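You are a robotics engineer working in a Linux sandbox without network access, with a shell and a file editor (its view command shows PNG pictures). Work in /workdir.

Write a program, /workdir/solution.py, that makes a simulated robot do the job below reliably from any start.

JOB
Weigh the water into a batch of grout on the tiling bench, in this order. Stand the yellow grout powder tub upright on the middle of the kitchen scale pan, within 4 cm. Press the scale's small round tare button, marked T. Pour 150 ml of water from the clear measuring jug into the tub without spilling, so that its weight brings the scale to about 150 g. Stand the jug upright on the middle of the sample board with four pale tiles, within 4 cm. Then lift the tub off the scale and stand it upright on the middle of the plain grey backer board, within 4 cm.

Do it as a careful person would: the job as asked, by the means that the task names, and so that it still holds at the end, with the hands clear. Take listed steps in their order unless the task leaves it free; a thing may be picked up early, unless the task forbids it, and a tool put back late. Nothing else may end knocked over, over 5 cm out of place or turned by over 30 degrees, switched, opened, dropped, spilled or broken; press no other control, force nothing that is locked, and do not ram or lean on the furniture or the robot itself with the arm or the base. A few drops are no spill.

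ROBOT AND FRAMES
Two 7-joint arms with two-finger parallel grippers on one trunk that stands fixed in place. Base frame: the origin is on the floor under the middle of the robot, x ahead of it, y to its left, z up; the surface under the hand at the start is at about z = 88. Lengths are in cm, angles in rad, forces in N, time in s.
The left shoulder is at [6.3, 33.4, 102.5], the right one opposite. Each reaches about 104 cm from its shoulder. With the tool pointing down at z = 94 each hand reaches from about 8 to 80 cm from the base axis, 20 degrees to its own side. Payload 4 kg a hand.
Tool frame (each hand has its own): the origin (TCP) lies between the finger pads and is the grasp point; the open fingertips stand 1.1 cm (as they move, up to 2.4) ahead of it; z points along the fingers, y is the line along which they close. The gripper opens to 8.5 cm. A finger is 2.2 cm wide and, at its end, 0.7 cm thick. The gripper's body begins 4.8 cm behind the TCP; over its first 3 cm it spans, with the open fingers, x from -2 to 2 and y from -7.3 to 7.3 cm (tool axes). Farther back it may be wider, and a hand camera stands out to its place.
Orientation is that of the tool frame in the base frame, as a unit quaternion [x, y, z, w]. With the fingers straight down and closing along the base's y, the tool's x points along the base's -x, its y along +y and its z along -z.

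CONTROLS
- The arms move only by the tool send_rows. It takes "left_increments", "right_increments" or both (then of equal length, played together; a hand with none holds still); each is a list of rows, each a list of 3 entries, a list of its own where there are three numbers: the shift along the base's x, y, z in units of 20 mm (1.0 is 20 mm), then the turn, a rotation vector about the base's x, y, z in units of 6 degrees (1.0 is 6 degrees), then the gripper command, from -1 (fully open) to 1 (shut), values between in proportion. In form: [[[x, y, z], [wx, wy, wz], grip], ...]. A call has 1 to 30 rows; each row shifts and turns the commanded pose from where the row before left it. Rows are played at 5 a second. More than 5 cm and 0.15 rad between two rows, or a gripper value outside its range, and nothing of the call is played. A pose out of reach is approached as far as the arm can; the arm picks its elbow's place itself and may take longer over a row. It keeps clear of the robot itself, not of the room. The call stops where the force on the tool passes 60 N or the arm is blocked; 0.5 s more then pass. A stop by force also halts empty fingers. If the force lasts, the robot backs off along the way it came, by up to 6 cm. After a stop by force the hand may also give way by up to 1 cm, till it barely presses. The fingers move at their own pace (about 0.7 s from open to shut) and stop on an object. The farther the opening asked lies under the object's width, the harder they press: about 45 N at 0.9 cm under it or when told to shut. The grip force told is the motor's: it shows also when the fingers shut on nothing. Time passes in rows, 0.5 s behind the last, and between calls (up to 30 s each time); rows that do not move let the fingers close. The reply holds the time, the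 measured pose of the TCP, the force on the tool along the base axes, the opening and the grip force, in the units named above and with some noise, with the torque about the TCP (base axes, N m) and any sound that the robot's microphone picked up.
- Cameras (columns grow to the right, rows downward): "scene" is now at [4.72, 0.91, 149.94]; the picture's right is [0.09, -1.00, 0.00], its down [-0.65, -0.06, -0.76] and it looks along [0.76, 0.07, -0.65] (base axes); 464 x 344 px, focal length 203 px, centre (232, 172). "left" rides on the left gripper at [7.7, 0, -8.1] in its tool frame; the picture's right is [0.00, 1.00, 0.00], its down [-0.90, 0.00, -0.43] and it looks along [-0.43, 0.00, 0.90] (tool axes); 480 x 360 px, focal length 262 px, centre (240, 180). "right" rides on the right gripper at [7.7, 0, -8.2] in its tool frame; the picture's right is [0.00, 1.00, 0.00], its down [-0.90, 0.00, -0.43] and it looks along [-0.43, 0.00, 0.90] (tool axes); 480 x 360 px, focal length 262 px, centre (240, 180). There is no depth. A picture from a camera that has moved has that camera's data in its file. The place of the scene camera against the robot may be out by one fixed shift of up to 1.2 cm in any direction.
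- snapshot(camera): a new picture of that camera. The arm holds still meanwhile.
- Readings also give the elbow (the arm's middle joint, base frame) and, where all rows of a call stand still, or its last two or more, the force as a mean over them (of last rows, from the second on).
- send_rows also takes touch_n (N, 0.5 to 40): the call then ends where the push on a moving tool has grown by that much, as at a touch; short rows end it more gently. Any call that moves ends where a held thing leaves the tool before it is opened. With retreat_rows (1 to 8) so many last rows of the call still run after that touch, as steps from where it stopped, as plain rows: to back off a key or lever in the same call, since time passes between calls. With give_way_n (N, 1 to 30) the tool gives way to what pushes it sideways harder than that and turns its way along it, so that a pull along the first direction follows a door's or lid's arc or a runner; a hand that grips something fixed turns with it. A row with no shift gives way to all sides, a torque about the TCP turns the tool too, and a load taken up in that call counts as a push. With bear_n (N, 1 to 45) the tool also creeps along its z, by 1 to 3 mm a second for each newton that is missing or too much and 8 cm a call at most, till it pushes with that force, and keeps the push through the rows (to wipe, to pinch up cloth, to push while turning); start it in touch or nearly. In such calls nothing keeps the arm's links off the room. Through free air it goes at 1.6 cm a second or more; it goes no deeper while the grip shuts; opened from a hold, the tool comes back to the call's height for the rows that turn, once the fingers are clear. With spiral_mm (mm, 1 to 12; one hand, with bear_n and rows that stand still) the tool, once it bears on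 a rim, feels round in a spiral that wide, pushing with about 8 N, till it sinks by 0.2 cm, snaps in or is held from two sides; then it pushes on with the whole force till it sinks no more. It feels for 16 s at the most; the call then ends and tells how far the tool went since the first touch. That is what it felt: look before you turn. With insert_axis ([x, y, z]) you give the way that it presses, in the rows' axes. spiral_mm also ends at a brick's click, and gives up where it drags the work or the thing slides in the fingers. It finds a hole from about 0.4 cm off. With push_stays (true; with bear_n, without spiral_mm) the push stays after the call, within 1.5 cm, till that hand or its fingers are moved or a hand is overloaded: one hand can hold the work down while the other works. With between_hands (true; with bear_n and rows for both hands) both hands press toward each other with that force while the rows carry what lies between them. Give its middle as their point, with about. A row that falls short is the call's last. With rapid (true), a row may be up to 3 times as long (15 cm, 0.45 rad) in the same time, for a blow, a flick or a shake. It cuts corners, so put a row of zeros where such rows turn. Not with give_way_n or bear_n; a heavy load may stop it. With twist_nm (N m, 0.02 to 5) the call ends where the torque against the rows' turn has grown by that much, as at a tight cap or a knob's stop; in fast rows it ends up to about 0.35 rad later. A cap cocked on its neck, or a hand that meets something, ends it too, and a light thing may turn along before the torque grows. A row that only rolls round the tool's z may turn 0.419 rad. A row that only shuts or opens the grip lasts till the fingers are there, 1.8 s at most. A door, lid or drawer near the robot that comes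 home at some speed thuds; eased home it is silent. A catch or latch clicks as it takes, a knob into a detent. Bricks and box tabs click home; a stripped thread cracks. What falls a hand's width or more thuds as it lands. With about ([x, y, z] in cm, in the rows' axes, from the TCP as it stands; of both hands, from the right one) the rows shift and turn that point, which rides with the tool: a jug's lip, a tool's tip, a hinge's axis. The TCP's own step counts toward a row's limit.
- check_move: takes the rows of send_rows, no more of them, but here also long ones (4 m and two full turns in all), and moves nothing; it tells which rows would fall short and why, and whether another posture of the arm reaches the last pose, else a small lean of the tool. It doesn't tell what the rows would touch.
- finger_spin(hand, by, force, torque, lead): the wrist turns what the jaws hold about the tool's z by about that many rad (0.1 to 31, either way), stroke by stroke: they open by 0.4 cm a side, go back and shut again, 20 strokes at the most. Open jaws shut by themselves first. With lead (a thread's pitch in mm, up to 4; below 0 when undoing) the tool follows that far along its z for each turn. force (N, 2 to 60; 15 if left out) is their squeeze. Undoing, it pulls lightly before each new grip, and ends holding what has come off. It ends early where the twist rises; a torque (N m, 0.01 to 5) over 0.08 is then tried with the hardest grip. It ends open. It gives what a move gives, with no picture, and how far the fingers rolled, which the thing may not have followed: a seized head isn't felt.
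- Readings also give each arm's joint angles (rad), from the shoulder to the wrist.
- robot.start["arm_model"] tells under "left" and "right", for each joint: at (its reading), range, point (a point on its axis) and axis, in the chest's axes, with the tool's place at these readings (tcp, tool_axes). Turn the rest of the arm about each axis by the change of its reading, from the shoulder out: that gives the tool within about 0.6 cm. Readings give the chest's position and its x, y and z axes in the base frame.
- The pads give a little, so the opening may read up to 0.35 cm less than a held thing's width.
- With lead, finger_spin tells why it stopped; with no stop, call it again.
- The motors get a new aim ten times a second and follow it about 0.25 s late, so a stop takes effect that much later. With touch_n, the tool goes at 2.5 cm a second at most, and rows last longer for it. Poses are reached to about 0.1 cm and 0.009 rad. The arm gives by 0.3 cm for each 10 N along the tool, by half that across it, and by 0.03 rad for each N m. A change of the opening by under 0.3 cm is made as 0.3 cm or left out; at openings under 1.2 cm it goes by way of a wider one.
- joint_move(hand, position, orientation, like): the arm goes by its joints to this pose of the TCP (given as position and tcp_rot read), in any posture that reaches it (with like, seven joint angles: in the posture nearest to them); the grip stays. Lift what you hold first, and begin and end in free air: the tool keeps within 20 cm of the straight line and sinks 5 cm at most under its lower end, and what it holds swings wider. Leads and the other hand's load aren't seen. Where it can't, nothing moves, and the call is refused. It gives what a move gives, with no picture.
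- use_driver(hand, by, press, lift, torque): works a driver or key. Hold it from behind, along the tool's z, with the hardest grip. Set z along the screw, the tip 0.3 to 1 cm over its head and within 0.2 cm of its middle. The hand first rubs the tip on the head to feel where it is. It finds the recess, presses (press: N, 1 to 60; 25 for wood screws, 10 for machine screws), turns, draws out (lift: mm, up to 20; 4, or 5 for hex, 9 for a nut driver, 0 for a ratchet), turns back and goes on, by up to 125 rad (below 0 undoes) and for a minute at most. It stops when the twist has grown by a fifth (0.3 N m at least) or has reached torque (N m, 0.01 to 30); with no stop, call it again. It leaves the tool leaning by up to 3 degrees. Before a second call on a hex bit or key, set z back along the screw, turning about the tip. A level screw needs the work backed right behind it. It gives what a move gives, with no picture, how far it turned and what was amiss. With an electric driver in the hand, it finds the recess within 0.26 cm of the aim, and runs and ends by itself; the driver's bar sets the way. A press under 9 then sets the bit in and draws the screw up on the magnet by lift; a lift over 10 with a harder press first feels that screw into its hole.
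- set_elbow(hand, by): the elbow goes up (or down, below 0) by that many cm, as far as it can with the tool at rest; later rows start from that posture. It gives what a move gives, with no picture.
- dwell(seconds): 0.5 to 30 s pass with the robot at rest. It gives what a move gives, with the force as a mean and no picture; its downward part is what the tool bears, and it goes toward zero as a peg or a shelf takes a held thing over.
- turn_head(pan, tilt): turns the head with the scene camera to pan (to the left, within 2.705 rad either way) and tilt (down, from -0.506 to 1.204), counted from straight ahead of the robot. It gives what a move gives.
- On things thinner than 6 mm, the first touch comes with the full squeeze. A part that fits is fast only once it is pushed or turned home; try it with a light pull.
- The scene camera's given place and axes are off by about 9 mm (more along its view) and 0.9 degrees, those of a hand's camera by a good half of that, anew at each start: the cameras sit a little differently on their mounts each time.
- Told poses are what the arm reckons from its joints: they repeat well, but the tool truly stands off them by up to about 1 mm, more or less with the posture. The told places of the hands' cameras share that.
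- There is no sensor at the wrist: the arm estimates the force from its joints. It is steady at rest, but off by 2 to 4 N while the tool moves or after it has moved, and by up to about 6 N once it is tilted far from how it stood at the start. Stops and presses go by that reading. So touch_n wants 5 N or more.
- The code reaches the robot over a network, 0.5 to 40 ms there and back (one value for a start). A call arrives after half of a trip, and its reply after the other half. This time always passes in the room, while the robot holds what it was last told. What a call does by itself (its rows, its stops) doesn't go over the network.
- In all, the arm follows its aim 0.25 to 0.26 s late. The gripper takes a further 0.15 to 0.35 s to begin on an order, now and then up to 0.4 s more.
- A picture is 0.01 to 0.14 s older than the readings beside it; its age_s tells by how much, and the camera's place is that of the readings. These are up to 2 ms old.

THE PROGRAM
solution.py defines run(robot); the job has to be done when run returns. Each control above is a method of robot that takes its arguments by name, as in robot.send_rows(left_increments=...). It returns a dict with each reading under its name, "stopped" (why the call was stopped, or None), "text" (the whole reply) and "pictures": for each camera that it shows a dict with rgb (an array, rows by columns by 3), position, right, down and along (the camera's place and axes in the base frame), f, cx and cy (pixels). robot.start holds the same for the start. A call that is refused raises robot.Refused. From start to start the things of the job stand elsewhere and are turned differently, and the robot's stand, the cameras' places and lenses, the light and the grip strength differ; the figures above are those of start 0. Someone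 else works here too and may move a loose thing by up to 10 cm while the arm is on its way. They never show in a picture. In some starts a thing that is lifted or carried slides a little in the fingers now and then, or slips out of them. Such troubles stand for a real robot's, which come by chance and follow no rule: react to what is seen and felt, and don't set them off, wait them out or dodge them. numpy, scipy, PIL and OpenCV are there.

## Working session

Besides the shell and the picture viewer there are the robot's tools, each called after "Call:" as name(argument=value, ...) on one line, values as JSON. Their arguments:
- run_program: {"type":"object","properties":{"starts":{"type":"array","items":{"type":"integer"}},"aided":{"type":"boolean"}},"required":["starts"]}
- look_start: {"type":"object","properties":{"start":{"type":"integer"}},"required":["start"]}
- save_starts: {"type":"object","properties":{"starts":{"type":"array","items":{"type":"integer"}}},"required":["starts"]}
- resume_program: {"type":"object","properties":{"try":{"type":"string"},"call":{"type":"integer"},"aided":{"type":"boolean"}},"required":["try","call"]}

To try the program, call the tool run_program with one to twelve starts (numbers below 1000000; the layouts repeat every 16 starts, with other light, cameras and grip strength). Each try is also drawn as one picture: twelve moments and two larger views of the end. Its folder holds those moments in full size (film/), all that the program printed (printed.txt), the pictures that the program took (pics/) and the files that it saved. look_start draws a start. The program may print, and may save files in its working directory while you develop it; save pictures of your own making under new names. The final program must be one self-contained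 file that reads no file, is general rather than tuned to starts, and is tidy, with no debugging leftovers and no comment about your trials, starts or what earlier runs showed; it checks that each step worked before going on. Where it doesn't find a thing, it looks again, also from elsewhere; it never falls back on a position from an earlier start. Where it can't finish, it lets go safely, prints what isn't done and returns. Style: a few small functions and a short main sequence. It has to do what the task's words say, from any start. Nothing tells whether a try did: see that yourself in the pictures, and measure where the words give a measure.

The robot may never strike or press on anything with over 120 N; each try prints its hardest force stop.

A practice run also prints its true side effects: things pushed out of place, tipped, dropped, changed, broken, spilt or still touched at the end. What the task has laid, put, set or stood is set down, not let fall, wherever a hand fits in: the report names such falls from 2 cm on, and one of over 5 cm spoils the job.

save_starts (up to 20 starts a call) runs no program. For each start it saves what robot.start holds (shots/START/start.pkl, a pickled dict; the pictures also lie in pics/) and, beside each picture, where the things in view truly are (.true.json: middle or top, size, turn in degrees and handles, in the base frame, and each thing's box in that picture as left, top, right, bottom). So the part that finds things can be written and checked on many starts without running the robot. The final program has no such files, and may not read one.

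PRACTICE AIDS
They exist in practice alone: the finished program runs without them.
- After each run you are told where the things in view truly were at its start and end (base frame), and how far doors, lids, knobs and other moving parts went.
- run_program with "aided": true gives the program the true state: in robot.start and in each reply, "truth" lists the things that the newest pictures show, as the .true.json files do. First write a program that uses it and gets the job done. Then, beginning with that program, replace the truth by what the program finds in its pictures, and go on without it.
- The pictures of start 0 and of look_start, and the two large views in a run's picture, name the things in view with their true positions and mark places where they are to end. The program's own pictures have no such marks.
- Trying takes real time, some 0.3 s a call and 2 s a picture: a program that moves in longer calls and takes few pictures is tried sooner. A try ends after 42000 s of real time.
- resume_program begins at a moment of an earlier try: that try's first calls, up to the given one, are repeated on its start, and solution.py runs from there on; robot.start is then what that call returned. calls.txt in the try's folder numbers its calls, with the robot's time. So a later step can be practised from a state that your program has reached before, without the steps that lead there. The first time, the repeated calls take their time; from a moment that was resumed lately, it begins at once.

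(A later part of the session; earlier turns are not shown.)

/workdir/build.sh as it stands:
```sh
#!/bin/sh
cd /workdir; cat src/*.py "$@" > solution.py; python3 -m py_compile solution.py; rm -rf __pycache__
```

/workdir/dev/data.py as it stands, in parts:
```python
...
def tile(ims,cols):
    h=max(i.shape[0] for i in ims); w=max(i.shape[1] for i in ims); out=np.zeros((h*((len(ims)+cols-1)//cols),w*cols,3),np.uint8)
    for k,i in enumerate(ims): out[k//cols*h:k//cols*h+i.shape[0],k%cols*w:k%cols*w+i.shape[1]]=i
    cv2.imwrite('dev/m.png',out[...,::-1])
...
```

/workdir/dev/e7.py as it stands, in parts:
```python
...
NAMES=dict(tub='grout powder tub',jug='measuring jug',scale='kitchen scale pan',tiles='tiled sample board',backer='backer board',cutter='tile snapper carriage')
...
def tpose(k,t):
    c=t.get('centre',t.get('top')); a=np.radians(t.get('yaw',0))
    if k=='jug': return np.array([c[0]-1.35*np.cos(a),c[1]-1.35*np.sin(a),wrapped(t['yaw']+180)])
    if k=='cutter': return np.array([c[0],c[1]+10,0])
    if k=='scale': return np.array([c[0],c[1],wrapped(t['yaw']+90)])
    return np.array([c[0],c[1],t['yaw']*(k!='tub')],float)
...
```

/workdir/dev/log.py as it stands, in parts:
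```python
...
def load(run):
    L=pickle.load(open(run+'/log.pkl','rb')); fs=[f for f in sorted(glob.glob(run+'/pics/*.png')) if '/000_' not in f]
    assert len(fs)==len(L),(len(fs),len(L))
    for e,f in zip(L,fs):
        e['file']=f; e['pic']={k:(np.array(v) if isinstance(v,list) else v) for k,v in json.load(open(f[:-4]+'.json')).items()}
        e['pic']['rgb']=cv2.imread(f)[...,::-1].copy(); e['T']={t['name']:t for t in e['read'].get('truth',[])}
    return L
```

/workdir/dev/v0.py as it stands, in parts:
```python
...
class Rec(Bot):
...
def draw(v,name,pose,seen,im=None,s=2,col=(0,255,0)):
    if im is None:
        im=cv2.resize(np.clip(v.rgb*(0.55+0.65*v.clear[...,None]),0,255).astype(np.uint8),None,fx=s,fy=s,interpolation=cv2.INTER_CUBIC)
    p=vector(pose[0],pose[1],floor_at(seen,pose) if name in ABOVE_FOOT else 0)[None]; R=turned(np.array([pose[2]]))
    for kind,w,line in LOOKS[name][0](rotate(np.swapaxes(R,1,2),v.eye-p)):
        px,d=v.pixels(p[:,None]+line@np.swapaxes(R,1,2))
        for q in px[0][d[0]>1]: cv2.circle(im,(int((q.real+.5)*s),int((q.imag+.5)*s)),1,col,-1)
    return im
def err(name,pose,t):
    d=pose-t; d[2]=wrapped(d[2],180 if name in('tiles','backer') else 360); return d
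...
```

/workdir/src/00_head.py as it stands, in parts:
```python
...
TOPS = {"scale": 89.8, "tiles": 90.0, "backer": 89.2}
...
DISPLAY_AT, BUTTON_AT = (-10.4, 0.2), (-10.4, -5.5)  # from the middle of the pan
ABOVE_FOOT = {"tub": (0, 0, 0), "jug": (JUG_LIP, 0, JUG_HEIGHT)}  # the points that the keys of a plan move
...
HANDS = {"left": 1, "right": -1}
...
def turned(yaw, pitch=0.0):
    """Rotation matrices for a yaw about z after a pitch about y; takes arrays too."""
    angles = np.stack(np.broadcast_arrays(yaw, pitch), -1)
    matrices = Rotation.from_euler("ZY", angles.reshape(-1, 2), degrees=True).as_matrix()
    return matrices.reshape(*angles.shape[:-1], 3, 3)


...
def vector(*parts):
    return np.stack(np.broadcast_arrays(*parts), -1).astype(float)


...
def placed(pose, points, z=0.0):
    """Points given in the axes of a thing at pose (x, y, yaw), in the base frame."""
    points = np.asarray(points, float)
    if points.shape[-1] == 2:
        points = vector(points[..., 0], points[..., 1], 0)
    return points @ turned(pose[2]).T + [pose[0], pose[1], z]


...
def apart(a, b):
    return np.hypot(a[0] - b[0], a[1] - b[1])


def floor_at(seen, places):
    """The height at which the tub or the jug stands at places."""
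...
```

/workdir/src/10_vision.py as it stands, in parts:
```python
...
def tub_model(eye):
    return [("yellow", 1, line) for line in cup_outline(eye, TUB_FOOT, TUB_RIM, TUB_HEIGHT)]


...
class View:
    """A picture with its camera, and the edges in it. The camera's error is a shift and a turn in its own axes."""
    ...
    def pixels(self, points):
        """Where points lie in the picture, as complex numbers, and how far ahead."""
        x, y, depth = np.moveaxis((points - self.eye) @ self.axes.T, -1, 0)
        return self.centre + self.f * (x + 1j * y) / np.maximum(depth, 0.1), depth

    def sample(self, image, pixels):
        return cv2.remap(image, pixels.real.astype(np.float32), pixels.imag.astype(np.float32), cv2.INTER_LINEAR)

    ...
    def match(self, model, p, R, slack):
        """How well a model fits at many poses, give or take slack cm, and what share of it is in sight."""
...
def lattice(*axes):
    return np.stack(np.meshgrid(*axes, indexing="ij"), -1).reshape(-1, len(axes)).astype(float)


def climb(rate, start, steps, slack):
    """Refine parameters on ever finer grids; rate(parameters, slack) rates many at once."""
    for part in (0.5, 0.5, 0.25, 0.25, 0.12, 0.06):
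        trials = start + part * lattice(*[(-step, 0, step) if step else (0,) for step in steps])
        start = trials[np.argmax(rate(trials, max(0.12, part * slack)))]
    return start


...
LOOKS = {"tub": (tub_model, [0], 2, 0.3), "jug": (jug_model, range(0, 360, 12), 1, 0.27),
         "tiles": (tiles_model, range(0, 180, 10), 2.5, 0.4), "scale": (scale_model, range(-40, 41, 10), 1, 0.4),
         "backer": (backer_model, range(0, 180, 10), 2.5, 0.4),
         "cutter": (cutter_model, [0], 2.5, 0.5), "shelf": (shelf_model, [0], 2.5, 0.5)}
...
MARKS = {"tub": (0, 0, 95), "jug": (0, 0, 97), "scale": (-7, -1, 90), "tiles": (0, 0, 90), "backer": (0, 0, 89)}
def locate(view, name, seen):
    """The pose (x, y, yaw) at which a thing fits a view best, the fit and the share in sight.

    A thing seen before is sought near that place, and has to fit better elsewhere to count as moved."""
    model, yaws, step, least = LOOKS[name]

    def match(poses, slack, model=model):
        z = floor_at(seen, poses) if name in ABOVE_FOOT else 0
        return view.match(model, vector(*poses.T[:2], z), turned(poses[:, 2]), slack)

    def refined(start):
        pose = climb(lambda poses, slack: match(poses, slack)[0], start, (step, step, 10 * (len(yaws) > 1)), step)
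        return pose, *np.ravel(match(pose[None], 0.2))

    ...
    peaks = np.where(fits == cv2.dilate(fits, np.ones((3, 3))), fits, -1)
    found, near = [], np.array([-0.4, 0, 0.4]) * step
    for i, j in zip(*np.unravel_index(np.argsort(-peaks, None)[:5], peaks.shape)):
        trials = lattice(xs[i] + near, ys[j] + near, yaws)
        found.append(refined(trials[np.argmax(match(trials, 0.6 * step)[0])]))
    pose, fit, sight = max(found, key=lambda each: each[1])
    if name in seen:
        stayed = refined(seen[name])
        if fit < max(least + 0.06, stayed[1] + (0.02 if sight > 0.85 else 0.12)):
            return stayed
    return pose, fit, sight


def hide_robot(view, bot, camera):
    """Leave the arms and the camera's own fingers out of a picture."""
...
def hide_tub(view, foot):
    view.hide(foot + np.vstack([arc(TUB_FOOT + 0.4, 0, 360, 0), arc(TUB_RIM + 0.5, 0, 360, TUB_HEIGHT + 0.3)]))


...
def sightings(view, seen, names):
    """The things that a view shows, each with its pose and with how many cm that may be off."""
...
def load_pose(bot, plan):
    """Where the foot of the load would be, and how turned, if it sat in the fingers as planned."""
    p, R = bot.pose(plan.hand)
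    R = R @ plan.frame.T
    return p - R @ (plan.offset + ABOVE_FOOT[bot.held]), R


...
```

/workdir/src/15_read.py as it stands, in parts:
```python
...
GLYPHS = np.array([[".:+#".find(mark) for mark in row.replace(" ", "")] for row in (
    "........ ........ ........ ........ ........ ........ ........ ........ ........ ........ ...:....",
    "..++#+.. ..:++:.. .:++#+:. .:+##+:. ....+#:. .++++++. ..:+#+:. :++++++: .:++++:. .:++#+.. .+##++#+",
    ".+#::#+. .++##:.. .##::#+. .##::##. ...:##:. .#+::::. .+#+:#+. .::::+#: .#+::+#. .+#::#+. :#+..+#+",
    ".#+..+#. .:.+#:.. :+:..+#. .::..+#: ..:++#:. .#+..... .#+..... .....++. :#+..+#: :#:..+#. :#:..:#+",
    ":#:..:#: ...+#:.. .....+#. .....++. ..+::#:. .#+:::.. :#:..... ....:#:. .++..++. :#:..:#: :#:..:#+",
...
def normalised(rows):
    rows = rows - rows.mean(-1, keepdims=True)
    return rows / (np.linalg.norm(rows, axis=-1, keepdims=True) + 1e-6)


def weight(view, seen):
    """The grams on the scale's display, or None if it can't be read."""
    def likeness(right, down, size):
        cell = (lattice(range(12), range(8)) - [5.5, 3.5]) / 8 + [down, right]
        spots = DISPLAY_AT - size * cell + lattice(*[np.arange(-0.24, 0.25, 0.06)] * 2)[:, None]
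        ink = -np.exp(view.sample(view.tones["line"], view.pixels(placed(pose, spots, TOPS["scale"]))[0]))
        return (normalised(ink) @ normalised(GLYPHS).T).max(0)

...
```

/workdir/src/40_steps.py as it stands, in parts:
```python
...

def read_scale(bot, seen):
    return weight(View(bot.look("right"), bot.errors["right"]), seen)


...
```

```bash
cd /workdir
ls runs | tail -9; grep -n "take_hold\|take " runs/010_start17/full.txt | tail -22 | cut -c1-120; grep -n "take_hold\|take " runs/010_start23/full.txt | tail -20 | cut -c1-120
```

```text
009_start21
010_start16
010_start17
010_start18
010_start19
010_start20
010_start22
010_start23
010_start24
102:324s 104 right stand_tub/take_hold/take_hold tub? [ 0.3 -0.1  0. ] jug? [ 0.2 -0.1  0.8] tiles? [0.3 0.  1. ] scale?
103:327s take False tub right safety 3.0 op 3.63 f 0
105:341s 106 scene stand_tub/take_hold/take_hold tub [ 0.3 -0.1  0. ] jug [ 0.2 -0.1  0.8] tiles [0.3 0.  1. ] scale [0.
106:341s 107 right stand_tub/take_hold/take_hold tub* [ 0.3 -0.1  0. ] jug? [ 0.2 -0.1  0.8] tiles? [0.3 0.  1. ] scale?
107:346s 108 scene stand_tub/take_hold/take_hold tub? [ 0.3 -0.1  0. ] jug [ 0.2 -0.1  0.8] tiles [0.3 0.  1. ] scale [0
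108:346s 109 right stand_tub/take_hold/take_hold tub? [ 0.3 -0.1  0. ] jug? [ 0.2 -0.1  0.8] tiles? [0.3 0.  1. ] scale?
109:349s take False tub right safety 3.0 op 3.63 f 0
111:363s 111 scene stand_tub/take_hold/take_hold tub [ 0.3 -0.1  0. ] jug [ 0.2 -0.1  0.8] tiles [0.3 0.  1. ] scale [0.
112:363s 112 right stand_tub/take_hold/take_hold tub* [ 0.3 -0.1  0. ] jug? [ 0.2 -0.1  0.8] tiles? [0.3 0.  1. ] scale*
113:368s 113 scene stand_tub/take_hold/take_hold tub? [ 0.3 -0.1  0. ] jug [ 0.2 -0.1  0.8] tiles [0.3 0.  1. ] scale [ 
114:368s 114 right stand_tub/take_hold/take_hold tub? [ 0.3 -0.1  0. ] jug? [ 0.2 -0.1  0.8] tiles? [0.3 0.  1. ] scale?
115:371s take False tub right safety 3.0 op 3.63 f 0
117:385s 116 scene stand_tub/take_hold/take_hold tub [ 0.3 -0.1  0. ] jug [ 0.2 -0.1  0.8] tiles [0.3 0.  1. ] scale [ 0
118:385s 117 right stand_tub/take_hold/take_hold tub* [ 0.3 -0.1  0. ] jug? [ 0.2 -0.1  0.8] tiles? [0.3 0.  1. ] scale?
119:390s 118 scene stand_tub/take_hold/take_hold tub? [ 0.3 -0.1  0. ] jug [ 0.2 -0.1  0.8] tiles [0.3 0.  1. ] scale [ 
120:390s 119 right stand_tub/take_hold/take_hold tub? [ 0.3 -0.1  0. ] jug? [ 0.2 -0.1  0.8] tiles? [0.3 0.  1. ] scale?
121:393s take False tub right safety 3.0 op 3.63 f 0
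123:407s 121 scene stand_tub/take_hold/take_hold tub [ 0.3 -0.1  0. ] jug [ 0.2 -0.1  0.8] tiles [0.3 0.  1. ] scale [ 0
124:407s 122 right stand_tub/take_hold/take_hold tub* [0.3 0.  0. ] jug? [ 0.2 -0.1  0.8] tiles? [0.3 0.  1. ] scale? [ 
125:412s 123 scene stand_tub/take_hold/take_hold tub [0.3 0.  0. ] jug [ 0.2 -0.1  0.8] tiles [0.3 0.  1. ] scale [ 0.3 
126:412s 124 right stand_tub/take_hold/take_hold tub* [ 0.5 -0.1  0. ] jug? [ 0.2 -0.1  0.8] tiles? [0.3 0.  1. ] scale?
127:418s take True tub right safety 2.8 op 0.99 f 37
95:276s 96 scene stand_tub/take_hold/take_hold tub [-0.7  0.1  0. ] jug [ 0.1  0.  -0. ] tiles [ 0.1 -0.3 -0.6] scale [-
96:276s 97 right stand_tub/take_hold/take_hold tub? [-0.7  0.1  0. ] jug? [ 0.1  0.  -0. ] tiles? [ 0.1 -0.3 -0.6] scale
97:282s 98 scene stand_tub/take_hold/take_hold tub? [-0.7  0.1  0. ] jug [ 0.1  0.  -0. ] tiles [ 0.1 -0.3 -0.6] scale [
98:282s 99 right stand_tub/take_hold/take_hold tub? [-0.7  0.1  0. ] jug? [ 0.1  0.  -0. ] tiles? [ 0.1 -0.3 -0.6] scale
99:284s take False tub right safety 4.9 op 3.59 f 0
101:298s 101 scene stand_tub/take_hold/take_hold tub [-0.7  0.1  0. ] jug [ 0.1  0.  -0. ] tiles [ 0.1 -0.3 -0.6] scale 
102:298s 102 right stand_tub/take_hold/take_hold tub? [-0.7  0.1  0. ] jug? [ 0.1  0.  -0. ] tiles? [ 0.1 -0.3 -0.6] sca
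103:303s 103 scene stand_tub/take_hold/take_hold tub? [-0.7  0.1  0. ] jug [ 0.1  0.  -0. ] tiles [ 0.1 -0.3 -0.6] scale
104:303s 104 right stand_tub/take_hold/take_hold tub? [-0.7  0.1  0. ] jug? [ 0.1  0.  -0. ] tiles? [ 0.1 -0.3 -0.6] sca
105:306s take False tub right safety 4.4 op 3.59 f 0
107:320s 106 scene stand_tub/take_hold/take_hold tub [-0.7  0.1  0. ] jug [ 0.1  0.  -0. ] tiles [ 0.1 -0.3 -0.6] scale 
108:320s 107 right stand_tub/take_hold/take_hold tub? [-0.7  0.1  0. ] jug? [ 0.1  0.  -0. ] tiles? [ 0.1 -0.3 -0.6] sca
109:325s 108 scene stand_tub/take_hold/take_hold tub? [-0.7  0.1  0. ] jug [ 0.1  0.  -0. ] tiles [ 0.1 -0.3 -0.6] scale
110:325s 109 right stand_tub/take_hold/take_hold tub? [-0.7  0.1  0. ] jug? [ 0.1  0.  -0. ] tiles? [ 0.1 -0.3 -0.6] sca
111:327s take False tub right safety 4.5 op 3.59 f 0
113:341s 111 scene stand_tub/take_hold/take_hold tub [-0.7  0.1  0. ] jug [ 0.1  0.  -0. ] tiles [ 0.1 -0.3 -0.6] scale 
114:341s 112 right stand_tub/take_hold/take_hold tub* [-0.3  0.2  0. ] jug? [ 0.1  0.  -0. ] tiles? [ 0.1 -0.3 -0.6] sca
115:346s 113 scene stand_tub/take_hold/take_hold tub [-0.3  0.2  0. ] jug [ 0.1  0.  -0. ] tiles [ 0.1 -0.3 -0.6] scale 
116:346s 114 right stand_tub/take_hold/take_hold tub* [-0.4  0.1  0. ] jug? [ 0.1  0.  -0. ] tiles? [ 0.1 -0.3 -0.6] sca
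117:352s take True tub right safety 3.8 op 0.75 f 42
```

```bash
cd /workdir && cat > dev/k2.py <<'E'
exec(open('dev/v0.py').read())
ims=[]
for run,idx in(('runs/010_start17',(103,104,122)),('runs/010_start23',(97,98,99))):
    L=load(run)
    for i in idx:
        e=L[i]; e['run']=run; v=View(e['pic'],e['errors'][e['cam']]); v.rgb=e['pic']['rgb'].astype(np.float32); hide_robot(v,Rec(e),e['cam'])
        pose,fit,sight=locate(v,'tub',e['seen']); print(run,i,e['cam'],pose.round(1),round(fit,2),round(sight,2))
        ims.append(draw(v,'tub',pose,e['seen'],s=1))
tile(ims,3)
E
python3 dev/k2.py
```

```text
runs/010_start17 103 scene [ 47.5 -29.1   0. ] 0.3 0.36
runs/010_start17 104 right [ 47.5 -29.8   0. ] 0.3 0.65
runs/010_start17 122 right [ 47.9 -29.4   0. ] 0.4 0.76
runs/010_start23 97 right [ 47.6 -26.9   0. ] 0.28 1.0
runs/010_start23 98 scene [ 46.6 -26.7   0. ] 0.27 0.33
runs/010_start23 99 right [ 46.9 -26.8   0. ] 0.2 0.61
```

View /workdir/dev/m.png

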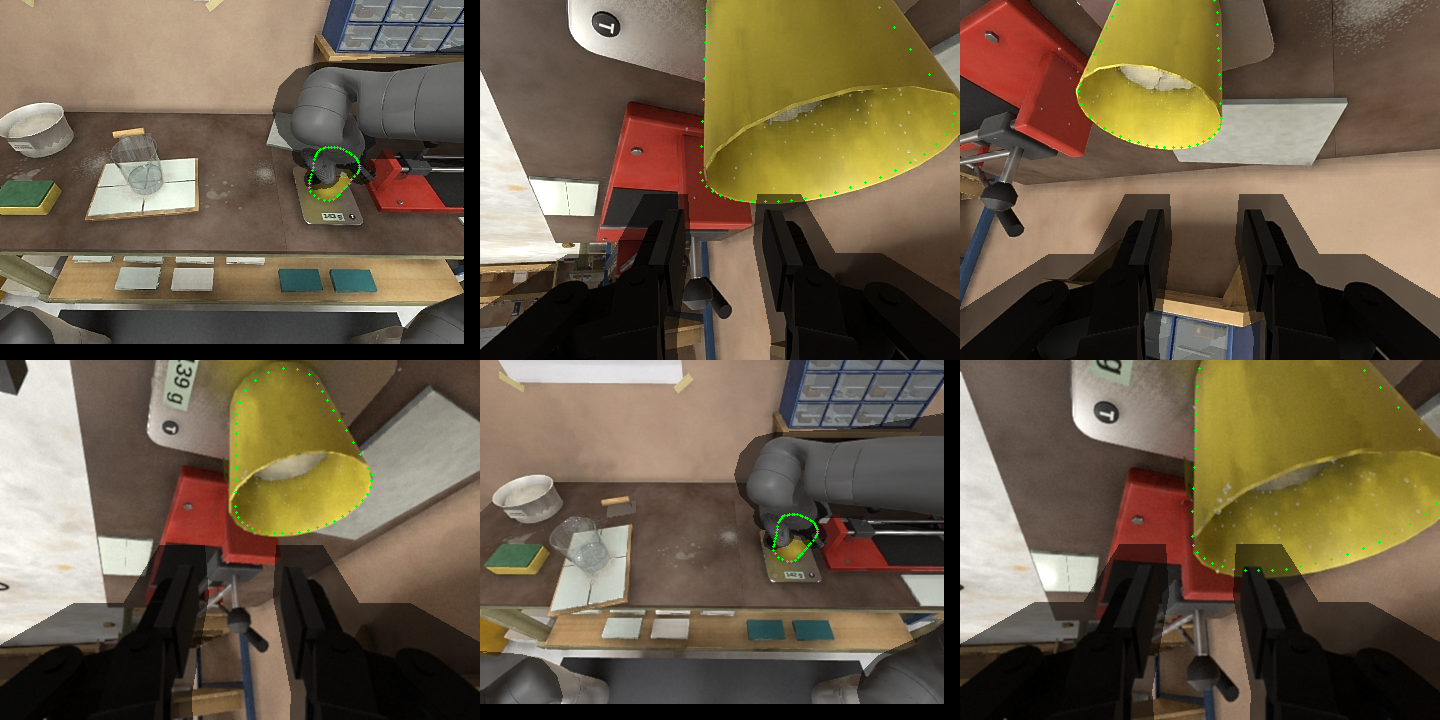

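```bash
cd /workdir && cat src/15_read.py && cat > dev/k3.py <<'E'
exec(open('dev/v0.py').read())
ims=[]
for run in sorted(glob.glob('runs/010_*')):
    L=load(run); last=max(i for i,e in enumerate(L) if 'read_scale' in e['tag']); out=[]; row=[]
    for i in range(last-1,len(L)):
        e=L[i]
        if e['held']=='tub': break
        P=placed(e['seen']['scale'],DISPLAY_AT,89.8)
        if e['cam']=='left': continue
        v=View(e['pic'],e['errors'][e['cam']])
        g=lattice(np.linspace(1.6,-1.6,40),np.linspace(3.6,-3.6,90)); px,d=v.pixels(P+vector(g[:,0],g[:,1],0))
        if px.real.min()<0 or px.imag.min()<0 or px.real.max()>470 or px.imag.max()>350: continue
        im=cv2.remap(e['pic']['rgb'],px.real.reshape(40,90).astype(np.float32),px.imag.reshape(40,90).astype(np.float32),cv2.INTER_CUBIC)
        im=np.vstack([np.zeros((12,90,3),np.uint8),im]); cv2.putText(im,f"{run[-2:]} {e['read']['time']-L[last]['read']['time']:.0f}s",(1,10),0,0.38,(255,255,255)); row.append(im)
    row=[row[k] for k in np.linspace(0,len(row)-1,14).round().astype(int)]; ims+=row
tile(ims,14)
E
python3 dev/k3.py
```

```text
# The display's digits and its "g", side by side.
GLYPHS = np.array([[".:+#".find(mark) for mark in row.replace(" ", "")] for row in (
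    "........ ........ ........ ........ ........ ........ ........ ........ ........ ........ ...:....",
    "..++#+.. ..:++:.. .:++#+:. .:+##+:. ....+#:. .++++++. ..:+#+:. :++++++: .:++++:. .:++#+.. .+##++#+",
    ".+#::#+. .++##:.. .##::#+. .##::##. ...:##:. .#+::::. .+#+:#+. .::::+#: .#+::+#. .+#::#+. :#+..+#+",
    ".#+..+#. .:.+#:.. :+:..+#. .::..+#: ..:++#:. .#+..... .#+..... .....++. :#+..+#: :#:..+#. :#:..:#+",
    ":#:..:#: ...+#:.. .....+#. .....++. ..+::#:. .#+:::.. :#:..... ....:#:. .++..++. :#:..:#: :#:..:#+",
    ":#:..:#: ...+#:.. ....+#:. ...+#+:. .:+.:#:. :#####+. :##+##+. ...:#+.. ..####:. :#+..+#: :#:..:#+",
    ":#:..:#: ...+#:.. ...+#+.. ...:+#:. :+:.:#:. .::..+#: :#+..+#: ...+#... .++::++. .+#++##: :#+..+#+",
    ":#:..:#: ...+#:.. ..+#:... .....+#: +#::+#+: .....:#+ :#:..:#: ..:#+... :#:..:#: ..::.:#: .+##++#+",
    ".#+..+#. ...+#:.. .+#:.... :+:..:#: +++++##+ .::..:#: .#+..:#: ..:#:... :#:..:#+ .....+#. .....:#+",
    ".+#::#+. .::+#+:. :##::::. :##::##: ....:#:. :##::##: .+#::##. ..+#:... :#+::+#: .+#::#+. .+:..+#:",
    "..+##+.. .++++++: :++++++: .:+##+:. ....:+:. .:+##+:. ..+##+:. ..++:... .:++++:. .:+#++.. .:#++#+.",
    "........ ........ ........ ........ ........ ........ ........ ........ ........ ........ ...::...",
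)]).reshape(12, 11, 8).transpose(1, 0, 2).reshape(11, -1)


def normalised(rows):
    rows = rows - rows.mean(-1, keepdims=True)
    return rows / (np.linalg.norm(rows, axis=-1, keepdims=True) + 1e-6)


def weight(view, seen):
    """The grams on the scale's display, or None if it can't be read."""
    def likeness(right, down, size):
        cell = (lattice(range(12), range(8)) - [5.5, 3.5]) / 8 + [down, right]
        spots = DISPLAY_AT - size * cell + lattice(*[np.arange(-0.24, 0.25, 0.06)] * 2)[:, None]
        ink = -np.exp(view.sample(view.tones["line"], view.pixels(placed(pose, spots, TOPS["scale"]))[0]))
        return (normalised(ink) @ normalised(GLYPHS).T).max(0)

    pose = climb(lambda poses, slack: view.match(scale_model, poses * [1, 1, 0], turned(poses[:, 2]), slack)[0],
                 seen["scale"], (1.2, 1.2, 3), 1.5)
    readings = []
    for count, size in ((1, 1.235), (2, 1.235), (3, 1.148)):
        digits = np.array([likeness(place - count / 2 - 0.33, -0.18, size)[:10] for place in range(count)])
        sureness = min(*digits.max(1), likeness(count / 2 + 0.22, 0.15, size)[10])
        readings.append((sureness, int("".join(map(str, digits.argmax(1))))))
    sureness, grams = max(readings)
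    return grams if sureness > 0.7 else None
```

View /workdir/dev/m.png

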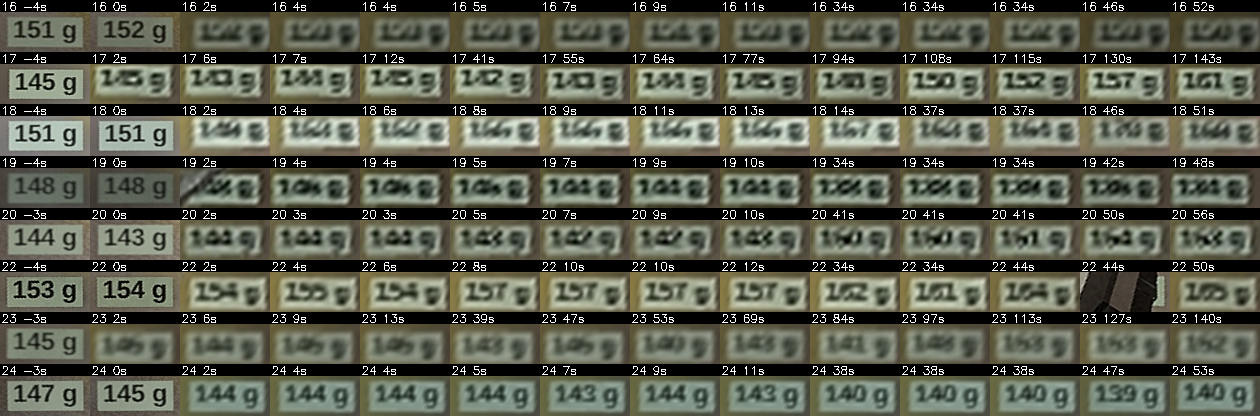

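```bash
cd /workdir && cat > dev/k4.py <<'E'
exec(open('dev/v0.py').read())
ims=[]
for run in sorted(glob.glob('runs/010_*')):
    L=load(run)
    for i,e in enumerate(L):
        if 'read_scale' not in e['tag']: continue
        v=View(e['pic'],e['errors'][e['cam']])
        if weight(v,e['seen']) is not None: continue
        P=placed(e['seen']['scale'],DISPLAY_AT,89.8)
        g=lattice(np.linspace(1.8,-1.8,120),np.linspace(3.6,-3.6,240)); px,d=v.pixels(P+vector(g[:,0],g[:,1],0))
        ims.append(cv2.remap(e['pic']['rgb'],px.real.reshape(120,240).astype(np.float32),px.imag.reshape(120,240).astype(np.float32),cv2.INTER_CUBIC))
top=np.zeros((120,1440,3),np.uint8)
for k,im in enumerate(ims[:6]): top[:,k*240:k*240+240]=im
print({k:v for k,v in L[-30]['T'][NAMES['jug']].items()}, L[-30]['T'][NAMES['tub']])
ims=[]
for run,i in(('runs/010_start17',104),('runs/010_start23',97)):
    e=load(run)[i]; e['run']=run; v=View(e['pic'],e['errors'][e['cam']]); v.rgb=e['pic']['rgb'].astype(np.float32); hide_robot(v,Rec(e),e['cam'])
    t=tpose('tub',e['T'][NAMES['tub']]); print(t,e['errors'][e['cam']].round(2))
    im=draw(v,'tub',t,e['seen'],s=1.5); ims.append(im)
    pose=locate(v,'tub',e['seen'])[0]
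    for k in range(4): print(k,np.round(v.match(lambda eye:tub_model(eye)[k:k+1],vector(*pose[:2],89.8)[None],np.eye(3)[None],0.2),2).ravel(),end=' ')
cv2.imwrite('dev/m.png',np.vstack([top,np.hstack(ims)])[...,::-1])
E
python3 dev/k4.py
```

```text
{'name': 'measuring jug', 'centre': [52.8, 9.0, 100.5], 'size': [17.3, 12.0, 14.5], 'yaw': 23.0, 'tilt': 0, 'foot_top_z': [93.2, 107.8], 'handles': [[60.2, 12.1, 101.2]]} {'name': 'grout powder tub', 'centre': [44.0, -23.3, 95.8], 'size': [12.0, 11.7, 12.0], 'yaw': -31.0, 'tilt': 0, 'foot_top_z': [89.8, 101.8]}
[ 47.6 -29.4   0. ] [-0.19  0.38  0.56  0.    0.    0.  ]
0 [0.25 0.79] 1 [0.18 0.13] 2 [0.6 1. ] 3 [0.11 0.56] [ 47.2 -26.8  -0. ] [0.01 0.81 1.14 0.   0.   0.  ]
0 [0.41 1.  ] 1 [0.11 1.  ] 2 [0.07 1.  ] 3 [0.43 1.  ] 
```

View /workdir/dev/m.png

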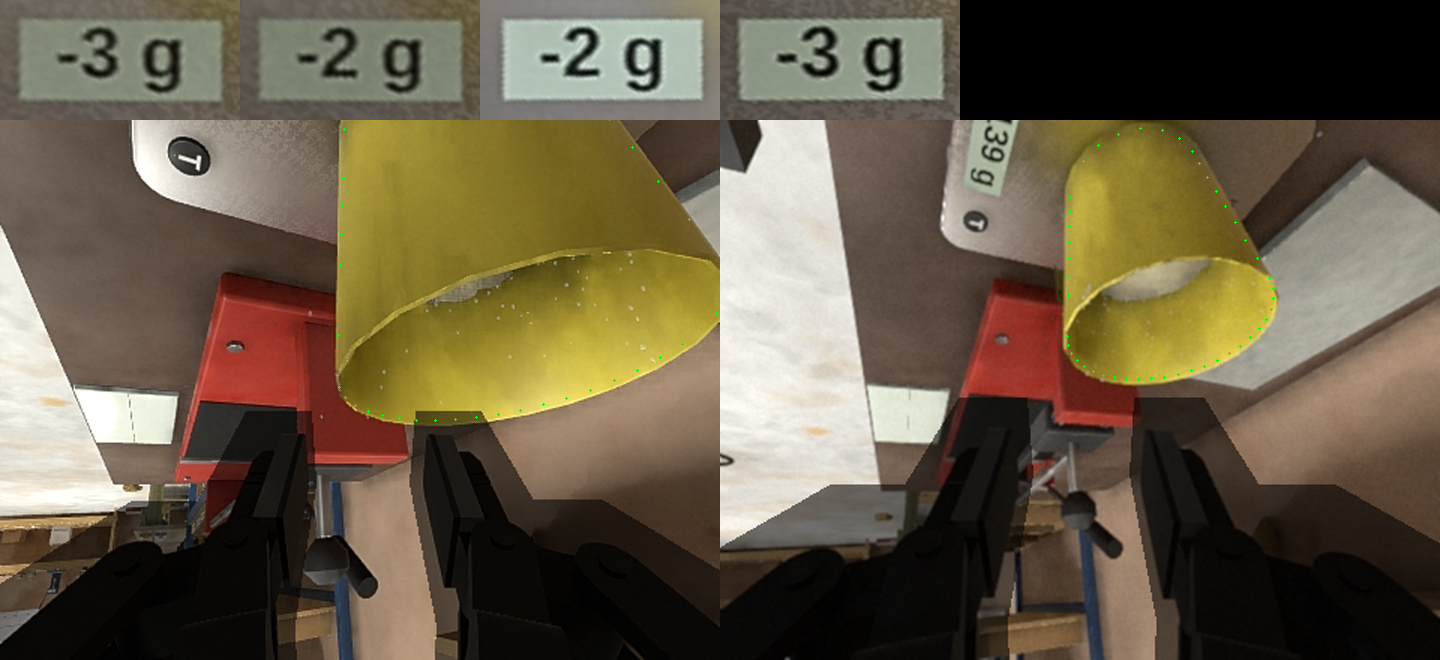

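```bash
cd /workdir && for r in 18 20; do grep -o "^[0-9]*s [0-9]* [a-z]* [a-z_/]*\|jug[*?]* \[[^]]*\]" runs/010_start$r/full.txt | paste - - | head -9; done
cat > dev/k5.py <<'E'
exec(open('dev/v0.py').read())
S=[]
for run in sorted(glob.glob('runs/010_*')):
    for i,e in enumerate(load(run)):
        if e['cam']!='scene' and e['tag'].startswith('stand_tub/take_hold') and NAMES['tub'] in e['T']:
            e['run']=run; v=View(e['pic'],e['errors'][e['cam']]); hide_robot(v,Rec(e),e['cam']); S.append((v,e))
print(len(S))
for foot,rim in((4.6,5.85),(4.75,5.95),(4.9,5.95),(5.05,5.95),(4.9,6.05),(4.75,6.05)):
    TUB_FOOT,TUB_RIM=foot,rim; F=[]; E=[]
    for v,e in S:
        t=tpose('tub',e['T'][NAMES['tub']]); z=floor_at(e['seen'],t)
        m=lambda poses,slack:v.match(tub_model,vector(*poses.T[:2],z),turned(poses[:,2]),slack)[0]
        p=climb(m,t,(2,2,0),2); F.append(m(p[None],0.2)[0]); E.append(apart(p,t))
    print(foot,rim,np.percentile(F,[0,10,50,90]).round(2),np.percentile(E,[50,90,100]).round(2))
E
python3 dev/k5.py
```

```text
17s 2 scene get_bearings/survey	jug* [ -0.1  -0.8 133.6]
24s 3 right get_bearings/close_look/inspect	jug* [ 0.1 -0.  -0.3]
35s 5 right get_bearings/close_look/inspect	jug? [ 0.1 -0.  -0.3]
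48s 7 left get_bearings/close_look/inspect	jug* [  7.8  -8.3 100.9]
58s 9 right get_bearings/close_look/inspect	jug? [  7.8  -8.3 100.9]
jug [-8.2  7.9 33.4]	63s 11 scene stand_tub/survey
jug* [ -0.3  -0.4 134.3]	70s 12 scene stand_tub/take_hold/take_hold
jug [ -0.3  -0.4 134.3]	70s 13 left stand_tub/take_hold/take_hold
jug? [ -0.3  -0.4 134.3]	75s 14 scene stand_tub/take_hold/take_hold
15s 2 scene get_bearings/survey	jug* [1.2 0.7 0. ]
23s 3 right get_bearings/close_look/inspect	jug* [-0.   0.1  0. ]
37s 5 right get_bearings/close_look/inspect	jug* [ -6.7  10.9 -54.2]
50s 7 left get_bearings/close_look/inspect	jug? [ -6.7  10.9 -54.2]
61s 9 left get_bearings/close_look/inspect	jug? [ -6.7  10.9 -54.2]
jug [  6.5 -10.4  54.2]	70s 11 scene stand_tub/survey
jug* [-0.2  0.4  0. ]	77s 12 scene stand_tub/take_hold/take_hold
jug [-0.2  0.4  0. ]	77s 13 left stand_tub/take_hold/take_hold
jug? [-0.2  0.4  0. ]	83s 14 scene stand_tub/take_hold/take_hold
48
4.6 5.85 [0.18 0.24 0.39 0.56] [0.27 0.4  0.43]
4.75 5.95 [0.21 0.31 0.45 0.65] [0.22 0.43 0.74]
4.9 5.95 [0.21 0.32 0.47 0.65] [0.26 0.45 0.63]
5.05 5.95 [0.21 0.33 0.46 0.64] [0.29 0.75 0.96]
4.9 6.05 [0.24 0.33 0.49 0.68] [0.28 0.46 0.93]
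4.75 6.05 [0.22 0.33 0.48 0.68] [0.26 0.4  0.52]
```

```bash
cd /workdir && sed -i 's/^TUB_HEIGHT, TUB_RIM, TUB_FOOT = .*/TUB_HEIGHT, TUB_RIM, TUB_FOOT = 12.0, 6.0, 4.75/' src/00_head.py && ./build.sh && cat > dev/k6.py <<'E'
exec(open('dev/v0.py').read())
ims=[]
for run,i in(('runs/010_start18',7),('runs/010_start20',5)):
    e=load(run)[i]; e['run']=run; v=View(e['pic'],e['errors'][e['cam']]); v.rgb=e['pic']['rgb'].astype(np.float32); hide_robot(v,Rec(e),e['cam'])
    sightings(v,e['seen'],['tub']); pose,fit,sight=locate(v,'jug',e['seen'])
    print(pose,fit,sight,v.match(jug_model,vector(*e['seen']['jug'][:2],88)[None],turned(e['seen']['jug'][2:]),0.2))
    im=draw(v,'jug',pose,e['seen'],s=1.5); ims.append(draw(v,'jug',e['seen']['jug'],e['seen'],im,s=1.5,col=(255,0,0)))
tile(ims,2)
E
python3 dev/k6.py; cat dev/v12.py
```

```text
[ 46.91 -28.47 320.9 ] 0.4003187110740151 0.497717521137775 (array([0.1]), array([0.1]))
[ 30.75  16.47 137.8 ] 0.395470700112451 0.5202123823101282 (array([0.08]), array([0.05]))
exec(open('dev/v0.py').read())
res=[]
for run in RUNS[int(sys.argv[1])::2]:
    L=loadt(run); prev=None
    for e in L[1:]:
        if 'well_held' in e['tag'] or 'offset' in e: continue
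        v=mkview(e,tub=e['held']=='tub'); seen=dict(e['true'])
        # one thing is believed to be elsewhere in every other look
        moved=None
        if len(sys.argv)>2:
            rng=np.random.default_rng(e['i']); moved=[k for k in MARKS if k!=e['held']][rng.integers(4+(e['held'] is None))]; a=rng.uniform(0,6.3); seen[moved]=seen[moved]+[*(rng.uniform(3,10)*np.array([np.cos(a),np.sin(a)])),rng.uniform(-15,15)*(moved!='tub')]
        t0=time.time(); orig=locate; fits={}
        def spy(view,name,s):
            t=e['true'][name]; z=floor_at(e['true'],t) if name in ABOVE_FOOT else 0
            s0=view.match(LOOKS[name][0],vector(t[0],t[1],z)[None],turned(t[2:]),0.2)[1][0]
            o=orig(view,name,s); fits[name]=(*o,s0); return o
        locate=spy; found=sightings(v,seen,[k for k in MARKS if k!=e['held']]); locate=orig
        for k,(pose,fit,sight,s0) in fits.items():
            if moved in(None,k): res.append(dict(run=run,i=e['i'],tag=e['tag'],cam=e['cam'],name=k,d=err(k,pose,e['true'][k]),fit=fit,sight=sight,sight0=s0,doubt=found[k][1] if k in found else None,t=time.time()-t0,off=apart(seen[k],e['true'][k])))
pickle.dump(res,open(f'dev/hand{sys.argv[1]}.pkl','wb'))
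```

View /workdir/dev/m.png

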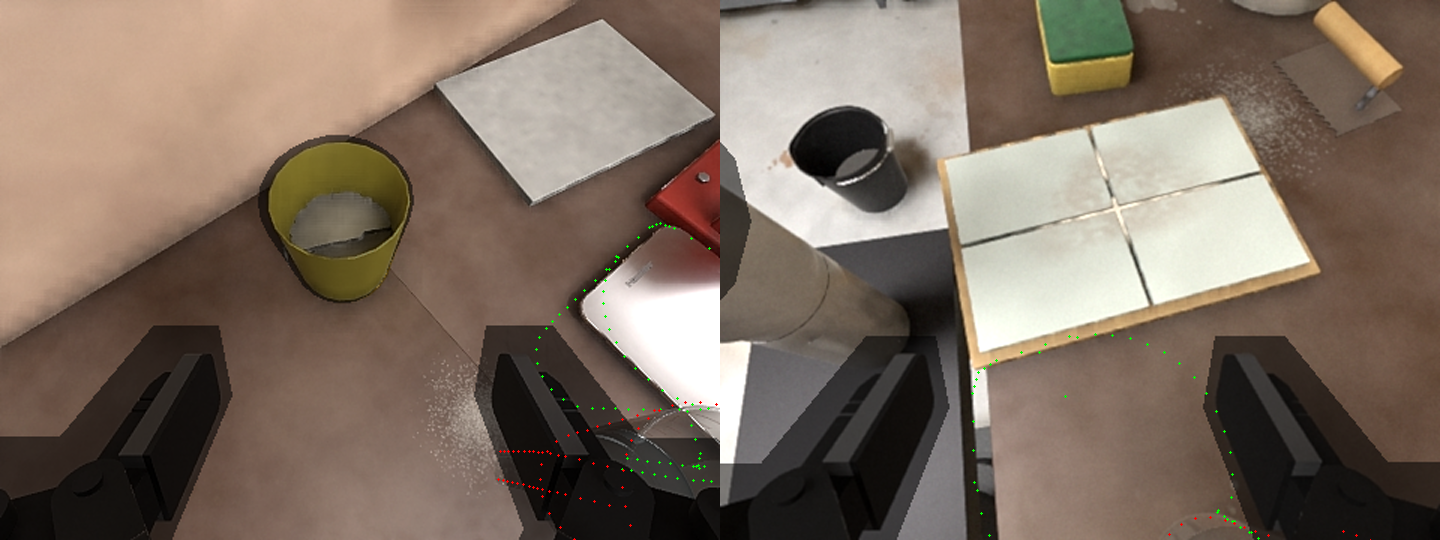

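```bash
cd /workdir && cat > dev/k7.py <<'E'
exec(open('dev/v0.py').read())
cells=[]
for run in sorted(glob.glob('runs/010_*')):
    for e in load(run):
        if 'read_scale' not in e['tag']: continue
        view=View(e['pic'],e['errors'][e['cam']]); seen=e['seen']
        if weight(view,seen) is not None: continue
        pose = climb(lambda poses, slack: view.match(scale_model, poses * [1, 1, 0], turned(poses[:, 2]), slack)[0], seen["scale"], (1.2, 1.2, 3), 1.5)
        offs=lattice(*[np.arange(-0.24, 0.25, 0.06)] * 2)
        def ink(right,down,size=1.235):
            cell = (lattice(range(12), range(8)) - [5.5, 3.5]) / 8 + [down, right]
            spots = DISPLAY_AT - size * cell + offs[:, None]
            return -np.exp(view.sample(view.tones["line"], view.pixels(placed(pose, spots, TOPS["scale"]))[0]))
        s=normalised(ink(-0.53,-0.18))@normalised(GLYPHS).T; k,d=np.unravel_index(s.argmax(),s.shape); g=normalised(ink(1.02,0.15))@normalised(GLYPHS).T
        print(d,s.max().round(2),offs[k].round(2),g[:,10].max().round(2),offs[g[:,10].argmax()].round(2))
        c=ink(-1.43,-0.18)[k]; cells.append((c-np.median(c))/(c.max()-np.median(c)))
c=np.mean(cells,0).reshape(12,8)
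for r in c: print(''.join('.:+#'[int(np.clip(round(x*3),0,3))] for x in r))
E
python3 dev/k7.py
```

```text
3 0.93 [ 0.   -0.06] 0.93 [ 0.06 -0.06]
2 0.94 [ 0.   -0.12] 0.92 [ 0.06 -0.06]
2 0.93 [ 0.   -0.12] 0.93 [0.06 0.  ]
3 0.93 [0. 0.] 0.93 [0. 0.]
........
........
........
........
........
........
...:++:.
...+##+.
........
........
........
........
```

```bash
cd /workdir && python3 - <<'E'
p='src/15_read.py'; s=open(p).read()
minus=["........"]*6+["...:++:.","...+##+."]+["........"]*4
L=s.split('\n'); k=0
for i,l in enumerate(L):
    if l.startswith('    ".') or l.startswith('    ":'):
        L[i]=l[:-2]+' '+minus[k]+'",'; k+=1
assert k==12
s='\n'.join(L).replace('''# The display's digits and its "g", side by side.''','''# The display's digits, its "g" and its minus, side by side.''')
s=s.replace(".reshape(12, 11, 8).transpose(1, 0, 2).reshape(11, -1)",".reshape(12, 12, 8).transpose(1, 0, 2).reshape(12, -1)")
old=s[s.index("    for count, size in"):s.index("    sureness, grams")]
s=s.replace(old,'''    for sign, count, size in ((1, 1, 1.235), (1, 2, 1.235), (1, 3, 1.148), (-1, 1, 1.235)):
        first = 0.3 * (sign < 0) - count / 2 - 0.33
        digits = np.array([likeness(first + place, -0.18, size)[:10] for place in range(count)])
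        minus = likeness(first - 0.9, -0.18, size)[11] if sign < 0 else 1
        sureness = min(minus, *digits.max(1), likeness(first + count + 0.55, 0.15, size)[10])
        readings.append((sureness, sign * int("".join(map(str, digits.argmax(1))))))
''')
open(p,'w').write(s)
p='src/10_vision.py'; s=open(p).read()
s=s.replace('''    A thing seen before is sought near that place, and has to fit better elsewhere to count as moved."""''','''    A thing seen before is sought near that place. It counts as moved if it fits better elsewhere
    and enough of the two places is in sight."""''')
s=s.replace("        if fit < max(least + 0.06, stayed[1] + (0.02 if sight > 0.85 else 0.12)):","        if fit < max(least + 0.06, stayed[1] + (0.02 if sight > 0.85 else 0.12)) or sight + stayed[2] < 0.95:")
s=s.replace("return pose, *np.ravel(match(pose[None], 0.2))","return pose, *np.ravel(match(pose[None], 0.2 * step))")
open(p,'w').write(s)
E
./build.sh; cat > dev/k8.py <<'E'
exec(open('dev/v0.py').read())
res=[]; move=len(sys.argv)>2
for run in sorted(glob.glob('runs/010_*')+['runs/009_start21'])[int(sys.argv[1])::2]:
    L=load(run); true={}; W=[]
    for i,e in enumerate(L):
        e['run']=run
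        for k,n in NAMES.items():
            if n in e['T']: true[k]=tpose(k,e['T'][n])
        if i<3 or 'well_held' in e['tag']: continue
        v=View(e['pic'],e['errors'][e['cam']])
        if 'read_scale' in e['tag']:
            if not move: W.append(weight(v,e['seen']))
            continue
        if move and i%2: continue
        b=Rec(e); hide_robot(v,b,e['cam']); seen={**e['seen'],**true}
        if e['held']=='tub': hide_tub(v,load_pose(b,SimpleNamespace(hand=min(HANDS,key=lambda h:e['read'][h+'_opening']-e['read'][h+'_grasp_force']),offset=e['offset'],frame=e['frame']))[0])
        T=dict(seen); moved=None; names=[k for k in MARKS if k!=e['held']]
        if move:
            rng=np.random.default_rng(i); moved=names[rng.integers(len(names))]; a=rng.uniform(0,6.3); seen[moved]=seen[moved]+[*(rng.uniform(3.5,10)*np.array([np.cos(a),np.sin(a)])),rng.uniform(-15,15)*(moved!='tub')]
        orig=locate; fits={}
        def spy(view,name,s):
            t=T[name]; z=floor_at(T,t) if name in ABOVE_FOOT else 0
            s0=view.match(LOOKS[name][0],vector(t[0],t[1],z)[None],turned(t[2:]),0.2)[1][0]
            o=orig(view,name,s); fits[name]=(*o,s0); return o
        locate=spy; found=sightings(v,seen,names); locate=orig
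        for k,(pose,fit,sight,s0) in fits.items():
            if moved in(None,k): res.append(dict(run=run[-2:],i=i,tag=e['tag'],cam=e['cam'],name=k,d=err(k,pose,T[k]),fit=fit,sight=sight,sight0=s0,doubt=found[k][1] if k in found else None,off=apart(seen[k],T[k])))
    if not move: print(run[-2:],*[w for w in W if w!=0],flush=True)
pickle.dump(res,open(f'dev/hand{sys.argv[1]}{"m"*move}.pkl','wb'))
E
(python3 dev/k8.py 0 > dev/o0.txt 2>&1 & python3 dev/k8.py 1 > dev/o1.txt 2>&1; wait); cat dev/o0.txt dev/o1.txt
```

```text
21
17 2 13 35 39 66 85 108 118 126 132 139 146 145 146
19 24 16 37 58 81 98 118 126 133 138 141 144 146 148 148
22 13 33 53 74 97 107 114 122 133 138 149 153 154
24 -3 7 17 21 22 37 59 79 104 110 119 130 133 137 141 144 147 145
16 -3 -2 9 22 43 55 77 100 113 118 132 135 140 141 144 146 151 152
18 -2 2 3 8 16 27 49 76 94 109 120 131 132 136 140 145 151 151
20 6 15 38 67 86 93 111 122 130 140 144 143
23 28 32 58 73 101 111 114 122 136 133 139 144 145 146
```

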